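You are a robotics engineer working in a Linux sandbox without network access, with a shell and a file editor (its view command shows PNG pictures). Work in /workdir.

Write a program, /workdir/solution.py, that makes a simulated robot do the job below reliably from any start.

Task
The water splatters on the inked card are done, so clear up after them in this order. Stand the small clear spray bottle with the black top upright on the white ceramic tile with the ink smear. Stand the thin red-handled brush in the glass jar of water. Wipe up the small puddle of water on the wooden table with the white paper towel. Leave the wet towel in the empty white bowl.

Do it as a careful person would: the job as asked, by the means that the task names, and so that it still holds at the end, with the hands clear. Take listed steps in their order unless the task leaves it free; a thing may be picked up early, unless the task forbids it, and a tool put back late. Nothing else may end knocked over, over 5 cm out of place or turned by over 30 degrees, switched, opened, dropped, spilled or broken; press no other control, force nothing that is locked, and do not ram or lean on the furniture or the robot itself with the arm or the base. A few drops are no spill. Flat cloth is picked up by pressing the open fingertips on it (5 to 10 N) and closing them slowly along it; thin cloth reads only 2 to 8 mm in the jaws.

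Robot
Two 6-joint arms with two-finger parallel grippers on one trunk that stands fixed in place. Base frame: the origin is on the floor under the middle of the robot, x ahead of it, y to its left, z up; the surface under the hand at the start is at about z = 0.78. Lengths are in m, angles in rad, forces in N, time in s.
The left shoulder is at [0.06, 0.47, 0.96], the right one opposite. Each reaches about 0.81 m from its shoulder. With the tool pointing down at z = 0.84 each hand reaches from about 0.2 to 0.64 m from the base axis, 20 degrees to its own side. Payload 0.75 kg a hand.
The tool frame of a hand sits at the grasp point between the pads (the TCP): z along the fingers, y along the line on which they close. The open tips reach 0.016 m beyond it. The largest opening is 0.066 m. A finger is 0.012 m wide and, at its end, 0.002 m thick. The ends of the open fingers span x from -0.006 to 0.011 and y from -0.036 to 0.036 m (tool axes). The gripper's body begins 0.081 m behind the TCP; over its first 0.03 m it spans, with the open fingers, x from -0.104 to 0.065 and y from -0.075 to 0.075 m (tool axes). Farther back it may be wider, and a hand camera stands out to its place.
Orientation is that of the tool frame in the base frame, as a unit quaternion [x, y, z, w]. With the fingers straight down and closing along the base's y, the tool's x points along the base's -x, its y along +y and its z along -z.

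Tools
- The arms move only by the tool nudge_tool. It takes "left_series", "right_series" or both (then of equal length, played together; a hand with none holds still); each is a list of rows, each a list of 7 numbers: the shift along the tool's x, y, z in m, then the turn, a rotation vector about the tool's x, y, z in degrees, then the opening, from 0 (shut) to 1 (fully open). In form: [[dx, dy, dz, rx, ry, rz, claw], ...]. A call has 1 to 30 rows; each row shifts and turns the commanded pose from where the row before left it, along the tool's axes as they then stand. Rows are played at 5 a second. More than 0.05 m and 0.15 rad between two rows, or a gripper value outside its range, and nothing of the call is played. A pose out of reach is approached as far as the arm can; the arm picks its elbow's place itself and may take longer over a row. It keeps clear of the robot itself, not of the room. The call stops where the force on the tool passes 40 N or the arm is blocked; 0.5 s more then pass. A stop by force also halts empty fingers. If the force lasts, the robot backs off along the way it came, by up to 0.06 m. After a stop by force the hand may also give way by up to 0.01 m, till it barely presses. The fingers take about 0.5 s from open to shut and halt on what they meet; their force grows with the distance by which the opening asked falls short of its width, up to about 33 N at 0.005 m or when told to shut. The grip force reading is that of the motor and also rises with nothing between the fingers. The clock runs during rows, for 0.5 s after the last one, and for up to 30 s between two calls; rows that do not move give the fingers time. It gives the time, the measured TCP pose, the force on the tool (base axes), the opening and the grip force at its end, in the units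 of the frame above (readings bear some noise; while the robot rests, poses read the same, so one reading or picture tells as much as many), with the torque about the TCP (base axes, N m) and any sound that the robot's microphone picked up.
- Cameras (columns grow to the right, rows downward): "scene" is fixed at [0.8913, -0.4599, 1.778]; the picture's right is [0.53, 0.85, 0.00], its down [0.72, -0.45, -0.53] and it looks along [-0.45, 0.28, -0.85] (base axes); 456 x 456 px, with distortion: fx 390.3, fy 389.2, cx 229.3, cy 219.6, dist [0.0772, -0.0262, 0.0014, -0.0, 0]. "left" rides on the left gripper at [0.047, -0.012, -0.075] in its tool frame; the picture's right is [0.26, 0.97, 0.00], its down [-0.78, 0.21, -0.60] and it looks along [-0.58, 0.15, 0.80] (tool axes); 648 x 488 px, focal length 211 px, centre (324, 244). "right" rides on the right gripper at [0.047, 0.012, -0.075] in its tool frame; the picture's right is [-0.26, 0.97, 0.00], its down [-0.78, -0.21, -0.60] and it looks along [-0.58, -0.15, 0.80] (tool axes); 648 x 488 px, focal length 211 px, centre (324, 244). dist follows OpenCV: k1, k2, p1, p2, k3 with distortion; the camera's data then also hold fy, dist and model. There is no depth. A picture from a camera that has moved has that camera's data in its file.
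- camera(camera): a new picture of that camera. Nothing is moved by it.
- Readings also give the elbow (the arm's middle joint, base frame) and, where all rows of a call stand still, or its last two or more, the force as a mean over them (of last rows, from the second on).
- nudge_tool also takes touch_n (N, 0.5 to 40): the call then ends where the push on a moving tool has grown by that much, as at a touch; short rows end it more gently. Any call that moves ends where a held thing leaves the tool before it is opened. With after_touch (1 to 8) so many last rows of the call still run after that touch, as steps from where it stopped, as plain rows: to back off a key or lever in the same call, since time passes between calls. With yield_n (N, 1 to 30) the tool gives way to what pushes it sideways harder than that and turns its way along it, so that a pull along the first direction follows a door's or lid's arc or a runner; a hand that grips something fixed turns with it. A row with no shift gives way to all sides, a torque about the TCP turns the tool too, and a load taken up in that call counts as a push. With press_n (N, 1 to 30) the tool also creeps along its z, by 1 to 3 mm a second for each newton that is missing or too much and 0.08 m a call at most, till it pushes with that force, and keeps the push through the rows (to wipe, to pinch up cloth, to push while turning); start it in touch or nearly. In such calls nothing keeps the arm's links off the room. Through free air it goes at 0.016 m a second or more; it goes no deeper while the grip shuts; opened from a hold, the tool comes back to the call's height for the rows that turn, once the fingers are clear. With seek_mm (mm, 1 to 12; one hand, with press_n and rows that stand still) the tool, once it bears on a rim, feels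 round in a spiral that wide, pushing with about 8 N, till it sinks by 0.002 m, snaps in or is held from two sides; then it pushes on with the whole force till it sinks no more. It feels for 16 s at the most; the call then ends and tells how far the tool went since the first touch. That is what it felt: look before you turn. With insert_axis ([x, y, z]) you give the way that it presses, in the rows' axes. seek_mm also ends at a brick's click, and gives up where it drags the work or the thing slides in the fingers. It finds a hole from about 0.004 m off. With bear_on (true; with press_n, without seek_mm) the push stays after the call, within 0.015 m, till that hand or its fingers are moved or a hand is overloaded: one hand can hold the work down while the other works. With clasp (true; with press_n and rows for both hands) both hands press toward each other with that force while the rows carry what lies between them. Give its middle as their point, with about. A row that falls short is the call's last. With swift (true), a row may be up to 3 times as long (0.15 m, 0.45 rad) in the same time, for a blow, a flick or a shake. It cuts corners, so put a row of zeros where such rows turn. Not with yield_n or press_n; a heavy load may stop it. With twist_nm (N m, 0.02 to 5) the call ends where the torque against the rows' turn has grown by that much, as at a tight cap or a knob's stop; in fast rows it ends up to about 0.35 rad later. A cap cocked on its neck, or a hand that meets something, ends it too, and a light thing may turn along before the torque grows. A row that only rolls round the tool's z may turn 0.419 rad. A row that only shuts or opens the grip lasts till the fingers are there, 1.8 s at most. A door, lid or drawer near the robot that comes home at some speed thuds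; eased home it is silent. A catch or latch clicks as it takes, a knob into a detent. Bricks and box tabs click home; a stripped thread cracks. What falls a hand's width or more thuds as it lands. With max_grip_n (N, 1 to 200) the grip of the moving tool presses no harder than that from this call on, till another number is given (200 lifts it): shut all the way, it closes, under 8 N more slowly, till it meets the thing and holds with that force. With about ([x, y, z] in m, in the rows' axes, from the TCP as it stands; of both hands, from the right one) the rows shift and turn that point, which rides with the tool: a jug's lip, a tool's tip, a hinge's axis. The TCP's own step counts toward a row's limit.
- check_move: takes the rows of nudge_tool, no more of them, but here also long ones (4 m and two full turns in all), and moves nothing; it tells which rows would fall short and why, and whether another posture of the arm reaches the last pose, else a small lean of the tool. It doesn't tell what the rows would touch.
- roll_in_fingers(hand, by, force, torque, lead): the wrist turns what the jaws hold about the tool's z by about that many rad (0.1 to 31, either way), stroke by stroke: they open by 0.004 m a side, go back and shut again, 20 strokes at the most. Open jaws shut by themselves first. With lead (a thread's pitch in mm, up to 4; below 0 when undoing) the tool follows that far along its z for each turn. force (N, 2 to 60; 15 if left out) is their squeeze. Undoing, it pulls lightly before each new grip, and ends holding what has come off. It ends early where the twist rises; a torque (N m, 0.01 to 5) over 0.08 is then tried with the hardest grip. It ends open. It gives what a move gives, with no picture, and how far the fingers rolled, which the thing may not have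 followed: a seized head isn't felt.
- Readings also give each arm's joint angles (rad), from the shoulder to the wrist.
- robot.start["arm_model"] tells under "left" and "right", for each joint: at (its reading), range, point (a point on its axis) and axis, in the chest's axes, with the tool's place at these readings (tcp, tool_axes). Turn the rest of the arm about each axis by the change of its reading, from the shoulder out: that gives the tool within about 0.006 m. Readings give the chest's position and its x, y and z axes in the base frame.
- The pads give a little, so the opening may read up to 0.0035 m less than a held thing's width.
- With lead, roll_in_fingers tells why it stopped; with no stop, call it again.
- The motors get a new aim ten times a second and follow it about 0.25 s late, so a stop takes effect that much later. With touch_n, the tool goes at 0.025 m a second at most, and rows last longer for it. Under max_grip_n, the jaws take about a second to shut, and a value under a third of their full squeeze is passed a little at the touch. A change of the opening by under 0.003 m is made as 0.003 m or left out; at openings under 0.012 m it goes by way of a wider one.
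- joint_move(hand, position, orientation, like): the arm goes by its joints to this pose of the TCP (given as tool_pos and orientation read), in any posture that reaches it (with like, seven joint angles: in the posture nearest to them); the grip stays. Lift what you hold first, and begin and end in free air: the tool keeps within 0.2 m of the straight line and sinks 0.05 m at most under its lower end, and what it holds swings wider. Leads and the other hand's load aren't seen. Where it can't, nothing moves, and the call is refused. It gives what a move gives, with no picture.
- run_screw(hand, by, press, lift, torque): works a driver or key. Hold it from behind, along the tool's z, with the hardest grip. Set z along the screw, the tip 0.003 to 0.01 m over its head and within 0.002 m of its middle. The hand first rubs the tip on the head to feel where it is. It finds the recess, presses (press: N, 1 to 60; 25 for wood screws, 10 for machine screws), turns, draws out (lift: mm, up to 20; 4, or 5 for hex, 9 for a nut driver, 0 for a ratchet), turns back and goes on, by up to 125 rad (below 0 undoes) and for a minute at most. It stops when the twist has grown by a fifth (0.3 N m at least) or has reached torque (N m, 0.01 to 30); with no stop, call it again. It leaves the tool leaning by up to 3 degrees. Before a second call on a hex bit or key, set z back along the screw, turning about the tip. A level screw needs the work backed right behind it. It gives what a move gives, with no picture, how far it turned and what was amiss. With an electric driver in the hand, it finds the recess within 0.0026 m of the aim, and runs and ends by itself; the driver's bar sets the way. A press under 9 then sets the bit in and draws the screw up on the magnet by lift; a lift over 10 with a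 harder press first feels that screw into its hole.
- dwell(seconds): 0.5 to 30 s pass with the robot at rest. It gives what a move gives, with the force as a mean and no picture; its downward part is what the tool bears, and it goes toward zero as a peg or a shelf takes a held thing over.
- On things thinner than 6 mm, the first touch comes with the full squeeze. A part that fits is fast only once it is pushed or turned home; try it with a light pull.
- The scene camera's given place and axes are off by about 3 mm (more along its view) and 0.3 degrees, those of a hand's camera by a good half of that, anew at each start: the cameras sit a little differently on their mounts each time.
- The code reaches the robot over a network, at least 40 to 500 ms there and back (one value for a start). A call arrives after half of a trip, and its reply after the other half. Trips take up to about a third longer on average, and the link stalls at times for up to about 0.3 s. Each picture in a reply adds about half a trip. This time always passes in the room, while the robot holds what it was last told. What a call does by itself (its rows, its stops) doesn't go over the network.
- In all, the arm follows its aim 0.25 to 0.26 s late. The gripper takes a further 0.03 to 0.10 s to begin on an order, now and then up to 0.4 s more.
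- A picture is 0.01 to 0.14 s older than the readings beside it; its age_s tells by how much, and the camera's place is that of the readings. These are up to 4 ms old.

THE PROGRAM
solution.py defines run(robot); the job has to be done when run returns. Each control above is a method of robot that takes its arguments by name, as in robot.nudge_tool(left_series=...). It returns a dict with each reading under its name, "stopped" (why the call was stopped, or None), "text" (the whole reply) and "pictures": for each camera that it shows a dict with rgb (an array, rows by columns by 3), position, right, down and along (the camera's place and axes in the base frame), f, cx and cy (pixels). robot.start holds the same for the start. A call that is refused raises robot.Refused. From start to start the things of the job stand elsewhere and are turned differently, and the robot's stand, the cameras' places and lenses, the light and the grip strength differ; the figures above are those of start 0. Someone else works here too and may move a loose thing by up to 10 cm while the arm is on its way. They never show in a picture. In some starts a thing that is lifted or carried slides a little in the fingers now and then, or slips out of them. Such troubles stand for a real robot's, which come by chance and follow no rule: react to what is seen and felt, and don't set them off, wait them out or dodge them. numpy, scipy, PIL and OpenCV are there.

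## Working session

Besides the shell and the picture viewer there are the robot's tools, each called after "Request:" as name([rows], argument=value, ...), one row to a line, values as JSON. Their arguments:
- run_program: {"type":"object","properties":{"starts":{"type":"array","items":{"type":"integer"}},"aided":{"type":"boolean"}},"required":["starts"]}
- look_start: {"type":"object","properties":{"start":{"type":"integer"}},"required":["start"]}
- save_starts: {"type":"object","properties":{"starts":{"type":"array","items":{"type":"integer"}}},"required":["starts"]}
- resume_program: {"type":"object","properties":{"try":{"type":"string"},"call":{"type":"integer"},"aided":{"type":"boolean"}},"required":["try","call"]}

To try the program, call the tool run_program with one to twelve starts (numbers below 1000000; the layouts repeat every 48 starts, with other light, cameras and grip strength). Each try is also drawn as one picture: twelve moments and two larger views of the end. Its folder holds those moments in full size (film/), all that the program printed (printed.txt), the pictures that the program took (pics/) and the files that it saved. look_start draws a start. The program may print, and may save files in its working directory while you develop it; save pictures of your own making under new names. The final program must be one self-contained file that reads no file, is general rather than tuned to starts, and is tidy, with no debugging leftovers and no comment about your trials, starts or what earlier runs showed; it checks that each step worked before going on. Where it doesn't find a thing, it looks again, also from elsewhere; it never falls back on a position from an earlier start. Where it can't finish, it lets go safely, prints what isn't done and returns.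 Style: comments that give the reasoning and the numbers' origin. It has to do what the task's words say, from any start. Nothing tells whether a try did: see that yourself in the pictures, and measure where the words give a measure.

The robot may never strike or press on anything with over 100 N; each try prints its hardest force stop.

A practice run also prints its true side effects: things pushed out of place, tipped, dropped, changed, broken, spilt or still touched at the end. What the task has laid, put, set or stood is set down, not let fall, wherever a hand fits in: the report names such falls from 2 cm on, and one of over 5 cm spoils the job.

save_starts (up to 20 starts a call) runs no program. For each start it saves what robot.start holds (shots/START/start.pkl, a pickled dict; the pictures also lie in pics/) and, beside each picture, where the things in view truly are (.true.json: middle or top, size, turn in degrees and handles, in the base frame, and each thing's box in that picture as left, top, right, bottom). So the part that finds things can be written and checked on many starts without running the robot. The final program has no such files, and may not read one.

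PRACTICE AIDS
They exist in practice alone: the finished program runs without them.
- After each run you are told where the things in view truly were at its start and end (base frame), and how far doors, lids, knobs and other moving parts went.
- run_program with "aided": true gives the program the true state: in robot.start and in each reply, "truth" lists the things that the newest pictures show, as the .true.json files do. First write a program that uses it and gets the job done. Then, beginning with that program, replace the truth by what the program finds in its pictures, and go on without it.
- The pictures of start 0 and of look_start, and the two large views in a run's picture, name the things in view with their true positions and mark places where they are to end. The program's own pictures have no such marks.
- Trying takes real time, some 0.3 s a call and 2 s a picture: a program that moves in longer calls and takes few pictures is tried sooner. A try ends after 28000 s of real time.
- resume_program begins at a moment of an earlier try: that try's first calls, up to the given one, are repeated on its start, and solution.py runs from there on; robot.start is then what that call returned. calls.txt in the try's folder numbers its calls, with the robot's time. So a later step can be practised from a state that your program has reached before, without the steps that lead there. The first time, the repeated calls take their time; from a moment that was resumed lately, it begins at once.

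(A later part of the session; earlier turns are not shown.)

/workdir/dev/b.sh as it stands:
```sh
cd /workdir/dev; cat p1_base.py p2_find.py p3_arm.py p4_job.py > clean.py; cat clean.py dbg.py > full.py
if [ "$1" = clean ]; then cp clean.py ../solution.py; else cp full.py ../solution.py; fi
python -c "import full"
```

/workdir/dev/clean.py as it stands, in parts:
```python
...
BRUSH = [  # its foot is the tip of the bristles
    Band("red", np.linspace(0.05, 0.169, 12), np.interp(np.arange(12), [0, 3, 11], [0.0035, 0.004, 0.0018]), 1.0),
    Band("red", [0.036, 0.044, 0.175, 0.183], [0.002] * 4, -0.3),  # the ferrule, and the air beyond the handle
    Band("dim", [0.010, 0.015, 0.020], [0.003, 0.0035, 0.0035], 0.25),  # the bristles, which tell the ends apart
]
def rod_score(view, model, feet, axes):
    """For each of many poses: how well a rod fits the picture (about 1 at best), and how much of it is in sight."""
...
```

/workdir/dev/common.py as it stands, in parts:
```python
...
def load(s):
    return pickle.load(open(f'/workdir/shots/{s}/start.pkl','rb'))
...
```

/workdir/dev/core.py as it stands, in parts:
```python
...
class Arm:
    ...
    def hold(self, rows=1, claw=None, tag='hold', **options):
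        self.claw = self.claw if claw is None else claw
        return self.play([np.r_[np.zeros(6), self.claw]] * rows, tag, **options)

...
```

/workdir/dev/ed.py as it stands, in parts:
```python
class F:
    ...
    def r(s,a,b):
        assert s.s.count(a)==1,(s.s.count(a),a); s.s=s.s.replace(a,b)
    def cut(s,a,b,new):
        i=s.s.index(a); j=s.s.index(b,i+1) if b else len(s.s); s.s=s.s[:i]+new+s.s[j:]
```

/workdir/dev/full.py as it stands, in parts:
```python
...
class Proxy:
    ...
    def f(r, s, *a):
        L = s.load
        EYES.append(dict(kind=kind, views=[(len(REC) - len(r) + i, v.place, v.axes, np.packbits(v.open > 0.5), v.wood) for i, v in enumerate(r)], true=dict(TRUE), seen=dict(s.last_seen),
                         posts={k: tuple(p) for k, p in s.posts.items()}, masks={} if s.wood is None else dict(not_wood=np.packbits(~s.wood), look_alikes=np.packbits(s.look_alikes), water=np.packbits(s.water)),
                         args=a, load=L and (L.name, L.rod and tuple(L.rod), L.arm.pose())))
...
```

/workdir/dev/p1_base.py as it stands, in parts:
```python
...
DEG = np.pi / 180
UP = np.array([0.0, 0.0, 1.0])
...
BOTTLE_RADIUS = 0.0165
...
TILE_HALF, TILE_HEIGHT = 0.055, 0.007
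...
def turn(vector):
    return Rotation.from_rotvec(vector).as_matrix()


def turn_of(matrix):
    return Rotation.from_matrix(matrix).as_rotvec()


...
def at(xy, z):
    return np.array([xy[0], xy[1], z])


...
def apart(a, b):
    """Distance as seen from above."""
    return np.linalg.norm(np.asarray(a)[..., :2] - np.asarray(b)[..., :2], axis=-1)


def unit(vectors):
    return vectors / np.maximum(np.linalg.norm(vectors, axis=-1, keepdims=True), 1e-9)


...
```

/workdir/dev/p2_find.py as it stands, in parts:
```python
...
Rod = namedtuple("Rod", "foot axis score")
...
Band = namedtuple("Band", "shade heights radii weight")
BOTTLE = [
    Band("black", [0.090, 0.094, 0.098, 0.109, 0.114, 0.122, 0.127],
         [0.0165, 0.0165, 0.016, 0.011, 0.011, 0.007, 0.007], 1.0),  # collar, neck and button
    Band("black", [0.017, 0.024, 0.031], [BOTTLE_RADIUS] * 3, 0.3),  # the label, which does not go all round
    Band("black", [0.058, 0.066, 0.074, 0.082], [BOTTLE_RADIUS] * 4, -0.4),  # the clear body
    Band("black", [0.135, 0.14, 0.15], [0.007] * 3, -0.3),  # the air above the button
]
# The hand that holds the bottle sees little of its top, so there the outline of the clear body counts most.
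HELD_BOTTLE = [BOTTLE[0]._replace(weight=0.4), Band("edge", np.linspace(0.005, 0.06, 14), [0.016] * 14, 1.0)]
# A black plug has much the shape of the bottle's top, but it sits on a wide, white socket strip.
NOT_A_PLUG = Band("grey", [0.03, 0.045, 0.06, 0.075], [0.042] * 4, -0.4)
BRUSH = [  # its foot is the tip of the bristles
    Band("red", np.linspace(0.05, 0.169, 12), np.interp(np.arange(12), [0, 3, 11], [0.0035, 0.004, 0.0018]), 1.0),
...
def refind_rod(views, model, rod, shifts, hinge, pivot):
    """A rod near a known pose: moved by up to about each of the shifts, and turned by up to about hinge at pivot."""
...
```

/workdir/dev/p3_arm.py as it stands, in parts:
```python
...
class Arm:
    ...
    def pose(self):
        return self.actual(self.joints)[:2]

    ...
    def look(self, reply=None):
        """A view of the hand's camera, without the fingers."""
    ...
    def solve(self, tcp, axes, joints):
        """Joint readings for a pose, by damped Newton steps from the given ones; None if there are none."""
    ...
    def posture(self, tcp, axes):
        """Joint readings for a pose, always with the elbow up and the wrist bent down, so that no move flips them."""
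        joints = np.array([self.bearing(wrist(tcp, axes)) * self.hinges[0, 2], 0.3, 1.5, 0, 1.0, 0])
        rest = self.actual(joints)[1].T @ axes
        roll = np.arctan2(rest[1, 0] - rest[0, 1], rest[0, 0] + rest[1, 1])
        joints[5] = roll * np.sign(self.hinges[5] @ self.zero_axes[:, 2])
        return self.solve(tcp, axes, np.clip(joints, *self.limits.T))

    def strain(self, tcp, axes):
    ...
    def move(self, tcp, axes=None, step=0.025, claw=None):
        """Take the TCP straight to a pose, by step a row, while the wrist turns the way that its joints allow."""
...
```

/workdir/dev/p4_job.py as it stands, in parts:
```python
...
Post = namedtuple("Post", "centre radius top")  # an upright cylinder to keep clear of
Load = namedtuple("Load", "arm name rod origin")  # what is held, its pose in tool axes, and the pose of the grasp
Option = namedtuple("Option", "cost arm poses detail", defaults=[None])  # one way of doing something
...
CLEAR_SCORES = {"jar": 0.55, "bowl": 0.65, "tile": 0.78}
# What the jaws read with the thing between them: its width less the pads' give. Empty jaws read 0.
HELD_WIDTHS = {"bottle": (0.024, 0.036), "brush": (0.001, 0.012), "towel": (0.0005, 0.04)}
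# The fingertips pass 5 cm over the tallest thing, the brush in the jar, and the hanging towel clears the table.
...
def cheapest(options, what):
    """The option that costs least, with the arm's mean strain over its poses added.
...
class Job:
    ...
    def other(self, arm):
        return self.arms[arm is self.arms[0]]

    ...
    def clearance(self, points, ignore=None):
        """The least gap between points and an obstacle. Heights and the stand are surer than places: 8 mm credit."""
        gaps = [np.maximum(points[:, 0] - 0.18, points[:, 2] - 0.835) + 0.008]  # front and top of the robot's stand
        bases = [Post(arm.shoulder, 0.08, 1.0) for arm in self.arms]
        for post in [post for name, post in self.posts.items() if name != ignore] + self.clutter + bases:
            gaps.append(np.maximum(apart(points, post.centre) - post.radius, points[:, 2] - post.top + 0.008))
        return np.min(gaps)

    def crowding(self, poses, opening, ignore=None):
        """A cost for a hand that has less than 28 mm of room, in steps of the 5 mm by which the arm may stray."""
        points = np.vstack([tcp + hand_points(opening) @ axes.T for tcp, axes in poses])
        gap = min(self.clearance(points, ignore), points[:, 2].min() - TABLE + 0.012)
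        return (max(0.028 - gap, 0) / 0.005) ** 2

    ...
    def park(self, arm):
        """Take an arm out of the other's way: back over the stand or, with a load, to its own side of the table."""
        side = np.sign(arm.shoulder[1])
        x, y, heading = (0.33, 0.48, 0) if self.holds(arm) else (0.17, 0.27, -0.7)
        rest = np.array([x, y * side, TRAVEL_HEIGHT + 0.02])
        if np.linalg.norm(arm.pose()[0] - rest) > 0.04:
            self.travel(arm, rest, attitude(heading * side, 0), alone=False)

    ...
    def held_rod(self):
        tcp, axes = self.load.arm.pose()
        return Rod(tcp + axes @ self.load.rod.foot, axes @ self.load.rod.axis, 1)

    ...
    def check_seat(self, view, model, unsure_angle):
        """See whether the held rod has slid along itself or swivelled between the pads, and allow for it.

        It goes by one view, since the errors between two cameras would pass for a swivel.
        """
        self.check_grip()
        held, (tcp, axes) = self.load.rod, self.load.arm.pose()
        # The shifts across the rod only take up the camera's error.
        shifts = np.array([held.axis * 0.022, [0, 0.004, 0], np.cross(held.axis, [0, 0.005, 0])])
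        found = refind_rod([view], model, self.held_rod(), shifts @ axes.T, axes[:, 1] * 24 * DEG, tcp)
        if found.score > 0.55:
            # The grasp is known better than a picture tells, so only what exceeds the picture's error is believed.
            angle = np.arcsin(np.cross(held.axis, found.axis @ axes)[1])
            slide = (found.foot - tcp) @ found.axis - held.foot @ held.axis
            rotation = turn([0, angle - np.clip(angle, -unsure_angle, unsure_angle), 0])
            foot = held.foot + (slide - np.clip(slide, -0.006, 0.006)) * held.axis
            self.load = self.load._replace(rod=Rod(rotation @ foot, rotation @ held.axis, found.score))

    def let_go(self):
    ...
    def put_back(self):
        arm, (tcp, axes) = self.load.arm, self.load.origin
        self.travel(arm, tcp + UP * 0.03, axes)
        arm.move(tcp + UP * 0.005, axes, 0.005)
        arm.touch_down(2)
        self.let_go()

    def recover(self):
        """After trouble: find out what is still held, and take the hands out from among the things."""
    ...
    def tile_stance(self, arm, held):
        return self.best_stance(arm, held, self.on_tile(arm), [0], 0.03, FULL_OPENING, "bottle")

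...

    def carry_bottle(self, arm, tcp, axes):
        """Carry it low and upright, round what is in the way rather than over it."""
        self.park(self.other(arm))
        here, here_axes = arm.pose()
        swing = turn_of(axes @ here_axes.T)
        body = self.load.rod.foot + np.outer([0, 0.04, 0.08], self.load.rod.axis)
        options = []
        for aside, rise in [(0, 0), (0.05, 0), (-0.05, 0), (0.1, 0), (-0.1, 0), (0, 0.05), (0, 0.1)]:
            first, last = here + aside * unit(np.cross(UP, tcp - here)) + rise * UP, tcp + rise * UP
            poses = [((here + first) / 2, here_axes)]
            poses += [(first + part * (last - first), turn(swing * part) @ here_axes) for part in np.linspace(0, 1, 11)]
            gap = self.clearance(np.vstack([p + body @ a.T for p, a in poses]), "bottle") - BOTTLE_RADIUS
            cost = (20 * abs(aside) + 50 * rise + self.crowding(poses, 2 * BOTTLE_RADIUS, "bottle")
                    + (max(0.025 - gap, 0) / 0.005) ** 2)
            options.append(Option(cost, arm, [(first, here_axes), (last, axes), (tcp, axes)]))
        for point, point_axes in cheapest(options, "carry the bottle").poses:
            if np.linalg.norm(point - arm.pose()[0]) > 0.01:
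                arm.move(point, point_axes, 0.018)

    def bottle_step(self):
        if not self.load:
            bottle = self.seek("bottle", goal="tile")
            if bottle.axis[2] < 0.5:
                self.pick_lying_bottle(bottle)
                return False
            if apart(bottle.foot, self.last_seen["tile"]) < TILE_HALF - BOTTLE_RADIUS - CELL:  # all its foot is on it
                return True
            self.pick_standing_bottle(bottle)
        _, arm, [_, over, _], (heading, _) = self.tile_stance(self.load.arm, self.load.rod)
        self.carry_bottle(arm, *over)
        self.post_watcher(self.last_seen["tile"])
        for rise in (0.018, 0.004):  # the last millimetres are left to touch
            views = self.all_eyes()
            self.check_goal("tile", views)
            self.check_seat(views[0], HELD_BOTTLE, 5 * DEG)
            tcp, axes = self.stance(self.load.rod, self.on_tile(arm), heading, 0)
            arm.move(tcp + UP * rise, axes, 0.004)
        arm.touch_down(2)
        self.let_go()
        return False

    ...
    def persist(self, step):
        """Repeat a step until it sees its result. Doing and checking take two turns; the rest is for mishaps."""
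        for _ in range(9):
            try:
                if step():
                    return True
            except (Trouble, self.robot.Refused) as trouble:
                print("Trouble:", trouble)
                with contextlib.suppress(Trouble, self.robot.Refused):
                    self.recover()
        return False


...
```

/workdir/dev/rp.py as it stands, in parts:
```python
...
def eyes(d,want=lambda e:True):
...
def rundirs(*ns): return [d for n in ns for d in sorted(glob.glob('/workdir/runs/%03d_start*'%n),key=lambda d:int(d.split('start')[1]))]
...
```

View /workdir/dev/a.png

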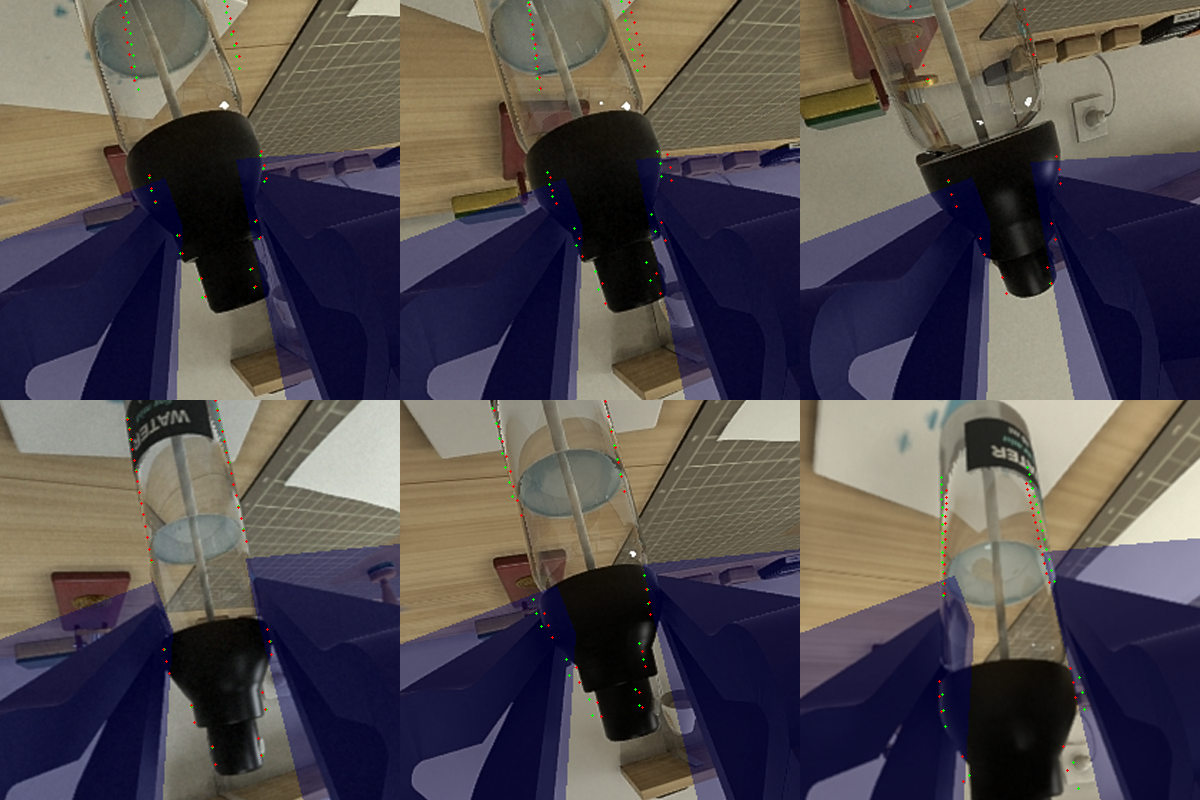

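```bash
cd /workdir/dev; mkdir -p old7; cp p?_*.py old7/; cat > e5.py <<'EOF'
from ed import F
with F('p2_find.py') as f:
    f.r('''# The hand that holds the bottle sees little of its top, so there the outline of the clear body counts most.
HELD_BOTTLE = [BOTTLE[0]._replace(weight=0.4), Band("edge", np.linspace(0.005, 0.06, 14), [0.016] * 14, 1.0)]
''','''# The hand that holds the bottle sees little of its top, so there the outline of the clear body counts most.
# Where the black begins tells how far it has slid.
HELD_BOTTLE = [BOTTLE[0]._replace(weight=0.4), BOTTLE[2]._replace(weight=-0.3),
               Band("edge", np.linspace(0.005, 0.06, 14), [0.016] * 14, 1.0)]
''')
with F('p3_arm.py') as f:
    f.r('''        return self.solve(tcp, axes, np.clip(joints, *self.limits.T))
''','''        found = self.solve(tcp, axes, np.clip(joints, *self.limits.T))
        if found is None and abs(roll) > 2.6:  # near half a turn, the other way round may be the one within range
            joints[5] *= -1
            found = self.solve(tcp, axes, np.clip(joints, *self.limits.T))
        return found
''')
with F('p4_job.py') as f:
    f.r('''# What the jaws read with the thing between them: its width less the pads' give. Empty jaws read 0.
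HELD_WIDTHS = {"bottle": (0.024, 0.036),''','''# What the jaws read with the thing between them: its width less the give of pads and wall. Empty jaws read 0.
# Below its range the bottle has slid down to its tapering top, which is no hold.
HELD_WIDTHS = {"bottle": (0.026, 0.036),''')
    f.r('''        # The shifts across the rod only take up the camera's error.
        shifts = np.array([held.axis * 0.022, [0, 0.004, 0], np.cross(held.axis, [0, 0.005, 0])])
        found = refind_rod([view], model, self.held_rod(), shifts @ axes.T, axes[:, 1] * 24 * DEG, tcp)
''','''        # It may have slid down by 4 cm and still be held. The shifts across it only take up the camera's error.
        guess = Rod(tcp + axes @ (held.foot - 0.012 * held.axis), axes @ held.axis, 1)
        shifts = np.array([held.axis * 0.026, [0, 0.004, 0], np.cross(held.axis, [0, 0.005, 0])])
        found = refind_rod([view], model, guess, shifts @ axes.T, axes[:, 1] * 24 * DEG, tcp)
''')
    f.r('''            foot = held.foot + (slide - np.clip(slide, -0.006, 0.006)) * held.axis
            self.load = self.load._replace(rod=Rod(rotation @ foot, rotation @ held.axis, found.score))
''','''            shift = (slide - np.clip(slide, -0.006, 0.006)) * held.axis
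            home, home_axes = self.load.origin
            self.load = self.load._replace(rod=Rod(rotation @ (held.foot + shift), rotation @ held.axis, found.score),
                                           origin=(home - home_axes @ shift, home_axes))
''')
    f.r('''# what is held, its pose in tool axes, and the pose of the grasp''','''# what is held, its pose in tool axes, the pose to put it back''')
    f.cut('''    def carry_bottle(self, arm, tcp, axes):''','''    def bottle_step(self):''','''    def carry_bottle(self, arm, tcp, axes, short):
        """Carry it low and upright to so far short of a pose, round what is in the way rather than over it."""
        def between(first, last, part):
            return first + part * (last - first), turn(swing * part) @ here_axes

        self.park(self.other(arm))
        here, here_axes = arm.pose()
        swing = turn_of(axes @ here_axes.T)
        level = at(here, max(here[2], tcp[2]))  # if it has slid down, the hand rises by as much before going on
        body = self.load.rod.foot + np.outer([0, 0.04, 0.08], self.load.rod.axis)
        options = []
        for aside, rise in [(0, 0), (0.05, 0), (-0.05, 0), (0.1, 0), (-0.1, 0), (0, 0.05), (0, 0.1)]:
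            first, last = level + aside * unit(np.cross(UP, tcp - here)) + rise * UP, tcp + rise * UP
            poses = [((here + first) / 2, here_axes)] + [between(first, last, part) for part in np.linspace(0, 1, 11)]
            gap = self.clearance(np.vstack([p + body @ a.T for p, a in poses]), "bottle") - BOTTLE_RADIUS
            cost = (20 * abs(aside) + 50 * rise + self.crowding(poses, 2 * BOTTLE_RADIUS, "bottle")
                    + (max(0.025 - gap, 0) / 0.005) ** 2)
            ends = [between(first, last, 1 - short / max(apart(first, last), short))] if short else [
                (last, axes), (tcp, axes)]
            options.append(Option(cost, arm, [(first, here_axes)] + ends))
        for point, point_axes in cheapest(options, "carry the bottle").poses:
            if np.linalg.norm(point - arm.pose()[0]) > 0.01:
                arm.move(point, point_axes, 0.018)

''')
    f.r('''        _, arm, [_, over, _], (heading, _) = self.tile_stance(self.load.arm, self.load.rod)
        self.carry_bottle(arm, *over)
''','''        # A foot that has slid down would shove the tile along. So look for a slide before setting out, and again
        # where the foot begins to overhang the tile; a swivel is only corrected over the tile's middle.
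        for short in (TILE_HALF + 0.01, 0):
            self.check_seat(self.load.arm.look(), HELD_BOTTLE, np.pi)
            _, arm, [_, over, _], (heading, _) = self.tile_stance(self.load.arm, self.load.rod)
            self.carry_bottle(arm, *over, short)
''')
    f.r('''        for _ in range(9):
            try:
                if step():
                    return True
            except (Trouble, self.robot.Refused) as trouble:
                print("Trouble:", trouble)
                with contextlib.suppress(Trouble, self.robot.Refused):
                    self.recover()
        return False
''','''        troubles = []
        for _ in range(10):
            try:
                if step():
                    return True
            except (Trouble, self.robot.Refused) as trouble:
                print("Trouble:", trouble)
                with contextlib.suppress(Trouble, self.robot.Refused):
                    self.recover()
                    if self.load and str(trouble) in troubles:  # the same again: another grasp may do better
                        self.put_back()
                troubles.append(str(trouble))
        return False
''')
EOF
python e5.py; cat ed.py; grep -n "def carry_bottle" -A48 p4_job.py; sh b.sh; grep -n "def unit" -A4 p1_base.py; grep -n "TILE_" p1_base.py
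```

```text
class F:
    def __init__(s,p): s.p=p; s.s=open(p).read()
    def __enter__(s): return s
    def __exit__(s,t,*a):
        if t is None: open(s.p,'w').write(s.s)
    def r(s,a,b):
        assert s.s.count(a)==1,(s.s.count(a),a); s.s=s.s.replace(a,b)
    def cut(s,a,b,new):
        i=s.s.index(a); j=s.s.index(b,i+1) if b else len(s.s); s.s=s.s[:i]+new+s.s[j:]
482:    def carry_bottle(self, arm, tcp, axes, short):
483-        """Carry it low and upright to so far short of a pose, round what is in the way rather than over it."""
484-        def between(first, last, part):
485-            return first + part * (last - first), turn(swing * part) @ here_axes
486-
487-        self.park(self.other(arm))
488-        here, here_axes = arm.pose()
489-        swing = turn_of(axes @ here_axes.T)
490-        level = at(here, max(here[2], tcp[2]))  # if it has slid down, the hand rises by as much before going on
491-        body = self.load.rod.foot + np.outer([0, 0.04, 0.08], self.load.rod.axis)
492-        options = []
493-        for aside, rise in [(0, 0), (0.05, 0), (-0.05, 0), (0.1, 0), (-0.1, 0), (0, 0.05), (0, 0.1)]:
494-            first, last = level + aside * unit(np.cross(UP, tcp - here)) + rise * UP, tcp + rise * UP
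495-            poses = [((here + first) / 2, here_axes)] + [between(first, last, part) for part in np.linspace(0, 1, 11)]
496-            gap = self.clearance(np.vstack([p + body @ a.T for p, a in poses]), "bottle") - BOTTLE_RADIUS
497-            cost = (20 * abs(aside) + 50 * rise + self.crowding(poses, 2 * BOTTLE_RADIUS, "bottle")
498-                    + (max(0.025 - gap, 0) / 0.005) ** 2)
499-            ends = [between(first, last, 1 - short / max(apart(first, last), short))] if short else [
500-                (last, axes), (tcp, axes)]
501-            options.append(Option(cost, arm, [(first, here_axes)] + ends))
502-        for point, point_axes in cheapest(options, "carry the bottle").poses:
503-            if np.linalg.norm(point - arm.pose()[0]) > 0.01:
504-                arm.move(point, point_axes, 0.018)
505-
506-    def bottle_step(self):
507-        if not self.load:
508-            bottle = self.seek("bottle", goal="tile")
509-            if bottle.axis[2] < 0.5:
510-                self.pick_lying_bottle(bottle)
511-                return False
512-            if apart(bottle.foot, self.last_seen["tile"]) < TILE_HALF - BOTTLE_RADIUS - CELL:  # all its foot is on it
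513-                return True
514-            self.pick_standing_bottle(bottle)
515-        # A foot that has slid down would shove the tile along. So look for a slide before setting out, and again
516-        # where the foot begins to overhang the tile; a swivel is only corrected over the tile's middle.
517-        for short in (TILE_HALF + 0.01, 0):
518-            self.check_seat(self.load.arm.look(), HELD_BOTTLE, np.pi)
519-            _, arm, [_, over, _], (heading, _) = self.tile_stance(self.load.arm, self.load.rod)
520-            self.carry_bottle(arm, *over, short)
521-        self.post_watcher(self.last_seen["tile"])
522-        for rise in (0.018, 0.004):  # the last millimetres are left to touch
523-            views = self.all_eyes()
524-            self.check_goal("tile", views)
525-            self.check_seat(views[0], HELD_BOTTLE, 5 * DEG)
526-            tcp, axes = self.stance(self.load.rod, self.on_tile(arm), heading, 0)
527-            arm.move(tcp + UP * rise, axes, 0.004)
528-        arm.touch_down(2)
529-        self.let_go()
530-        return False
78:def unit(vectors):
79-    return vectors / np.maximum(np.linalg.norm(vectors, axis=-1, keepdims=True), 1e-9)
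80-
81-
82-def box(xs, ys, zs):
32:TILE_HALF, TILE_HEIGHT = 0.055, 0.007
```

```bash
cd /workdir/dev; cat > e6.py <<'EOF'
from ed import F
with F('p4_job.py') as f:
    f.r('''        level = at(here, max(here[2], tcp[2]))  # if it has slid down, the hand rises by as much before going on
''','')
    f.r('''            first, last = level + aside * unit(np.cross(UP, tcp - here)) + rise * UP, tcp + rise * UP
''','''            last = tcp + rise * UP
            first = at(here, max(here[2], last[2])) + aside * unit(np.cross(UP, tcp - here))  # height is gained first
''')
    f.r('''            ends = [between(first, last, 1 - short / max(apart(first, last), short))] if short else [
                (last, axes), (tcp, axes)]
            options.append(Option(cost, arm, [(first, here_axes)] + ends))
        for point, point_axes in cheapest(options, "carry the bottle").poses:
''','''            stop = between(first, last, np.interp(short, [0, apart(first, last)], [1, 0]))
            options.append(Option(cost, arm, [(first, here_axes), stop, (tcp, axes)]))
        for point, point_axes in cheapest(options, "carry the bottle").poses[:2 if short else 3]:
''')
EOF
python e6.py; sh b.sh; cat > s9.py <<'EOF'
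from rp import *
def meas(view,held,tcp,axes,mid,half,model=BRUSH):
    shifts = np.array([held.axis * half, [0, 0.004, 0], np.cross(held.axis, [0, 0.005, 0])])
    rod=Rod(tcp+axes@(held.foot-mid*held.axis),axes@held.axis,1)
    with contextlib.redirect_stdout(io.StringIO()): f=refind_rod([view],model,rod,shifts@axes.T,axes[:,1]*24*DEG,tcp)
    return f,np.arcsin(np.cross(held.axis, f.axis @ axes)[1])/DEG,((f.foot - tcp) @ f.axis - held.foot @ held.axis)*1e3
n=0
for d in rundirs(26,25,24):
    for k,e in enumerate(eyes(d,lambda e:e['kind']=='eyes' and e['load'][0]=='brush')):
        held=Rod(*e['load'][1]); tcp,axes=e['load'][2]
        if k==0: held0=held
        held=held0; b=Rod(tcp+axes@held.foot,axes@held.axis,1)
        ss=lambda v: rod_score(v, BRUSH, b.foot[None], b.axis[None])[1][0]*abs(unit(tcp-v.place)@axes[:,1])
        v=max(e['views'],key=ss)
        if ss(v)<0.2: continue
        r=[meas(v,held,tcp,axes,*x) for x in [(0,0.022),(0.012,0.026)]]; n+=1
        if abs(r[0][1]-r[1][1])>2 or abs(r[0][2]-r[1][2])>3 or abs(r[1][2])>9 or abs(r[1][1])>7: print(d[-3:],k,'%.2f'%ss(v),' | '.join('%.2f a%5.1f s%5.1f'%(a[0].score,a[1],a[2]) for a in r))
print(n)
EOF
python s9.py
```

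```text
213 1 0.97 0.90 a -5.9 s -5.7 | 0.76 a -4.7 s-10.4
213 2 0.93 0.58 a -4.8 s -8.2 | 0.52 a -4.7 s-28.7
224 0 0.71 0.61 a -8.8 s-19.4 | 0.61 a -9.5 s-10.6
224 1 0.71 0.60 a -9.3 s-21.4 | 0.60 a -9.3 s-22.1
224 2 0.68 0.73 a -9.0 s-10.9 | 0.73 a -8.9 s-11.0
232 1 0.81 1.02 a  0.7 s -8.5 | 1.02 a  0.9 s -4.8
174 2 0.74 1.03 a -4.7 s -8.2 | 0.93 a -4.2 s-11.6
196 1 0.83 0.52 a  5.2 s -9.3 | 0.58 a  4.5 s -9.2
196 2 0.81 0.37 a 10.6 s  1.7 | 0.37 a 10.2 s  1.6
147 1 0.90 1.12 a  0.4 s-13.6 | 1.12 a  0.4 s-13.6
147 2 0.91 1.01 a -0.1 s-15.6 | 1.01 a -0.2 s-12.9
151 2 0.37 0.70 a -0.4 s -8.0 | 0.70 a -0.3 s -2.4
153 0 0.71 0.51 a -2.3 s -1.3 | 0.47 a -3.7 s-23.7
153 1 0.72 0.56 a -1.5 s -0.7 | 0.50 a -3.5 s -2.1
178 0 0.42 1.00 a -0.2 s -8.9 | 1.00 a -0.3 s -9.2
92
```

```bash
cd /workdir/dev; cat > e7.py <<'EOF'
from ed import F
with F('p4_job.py') as f:
    f.r('''    def check_seat(self, view, model, unsure_angle):''','''    def check_seat(self, view, unsure_angle):''')
    f.r('''        # It may have slid down by 4 cm and still be held. The shifts across it only take up the camera's error.
        guess = Rod(tcp + axes @ (held.foot - 0.012 * held.axis), axes @ held.axis, 1)
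        shifts = np.array([held.axis * 0.026, [0, 0.004, 0], np.cross(held.axis, [0, 0.005, 0])])
''','''        # The bottle can slide down by 35 mm before the jaws tell, so the search for it is centred lower.
        model, lower = (HELD_BOTTLE, 0.014) if self.load.name == "bottle" else (BRUSH, 0)
        guess = Rod(tcp + axes @ (held.foot - lower * held.axis), axes @ held.axis, 1)
        # The shifts across the rod only take up the camera's error.
        shifts = np.array([held.axis * 0.022, [0, 0.004, 0], np.cross(held.axis, [0, 0.005, 0])])
''')
    f.r("self.check_seat(self.load.arm.look(), HELD_BOTTLE, np.pi)","self.check_seat(self.load.arm.look(), np.pi)")
    f.r("self.check_seat(views[0], HELD_BOTTLE, 5 * DEG)","self.check_seat(views[0], 5 * DEG)")
    f.r("self.check_seat(view, BRUSH, 2 * DEG)","self.check_seat(view, 2 * DEG)")
    f.r('''Load = namedtuple("Load", "arm name rod origin")  # what is held, its pose in tool axes, the pose to put it back''','''Load = namedtuple("Load", "arm name rod origin")  # what is held, its pose in tool axes, and where to put it back''')
EOF
python e7.py; sh b.sh; awk 'length>120' clean.py
```

```text
(no output)
```

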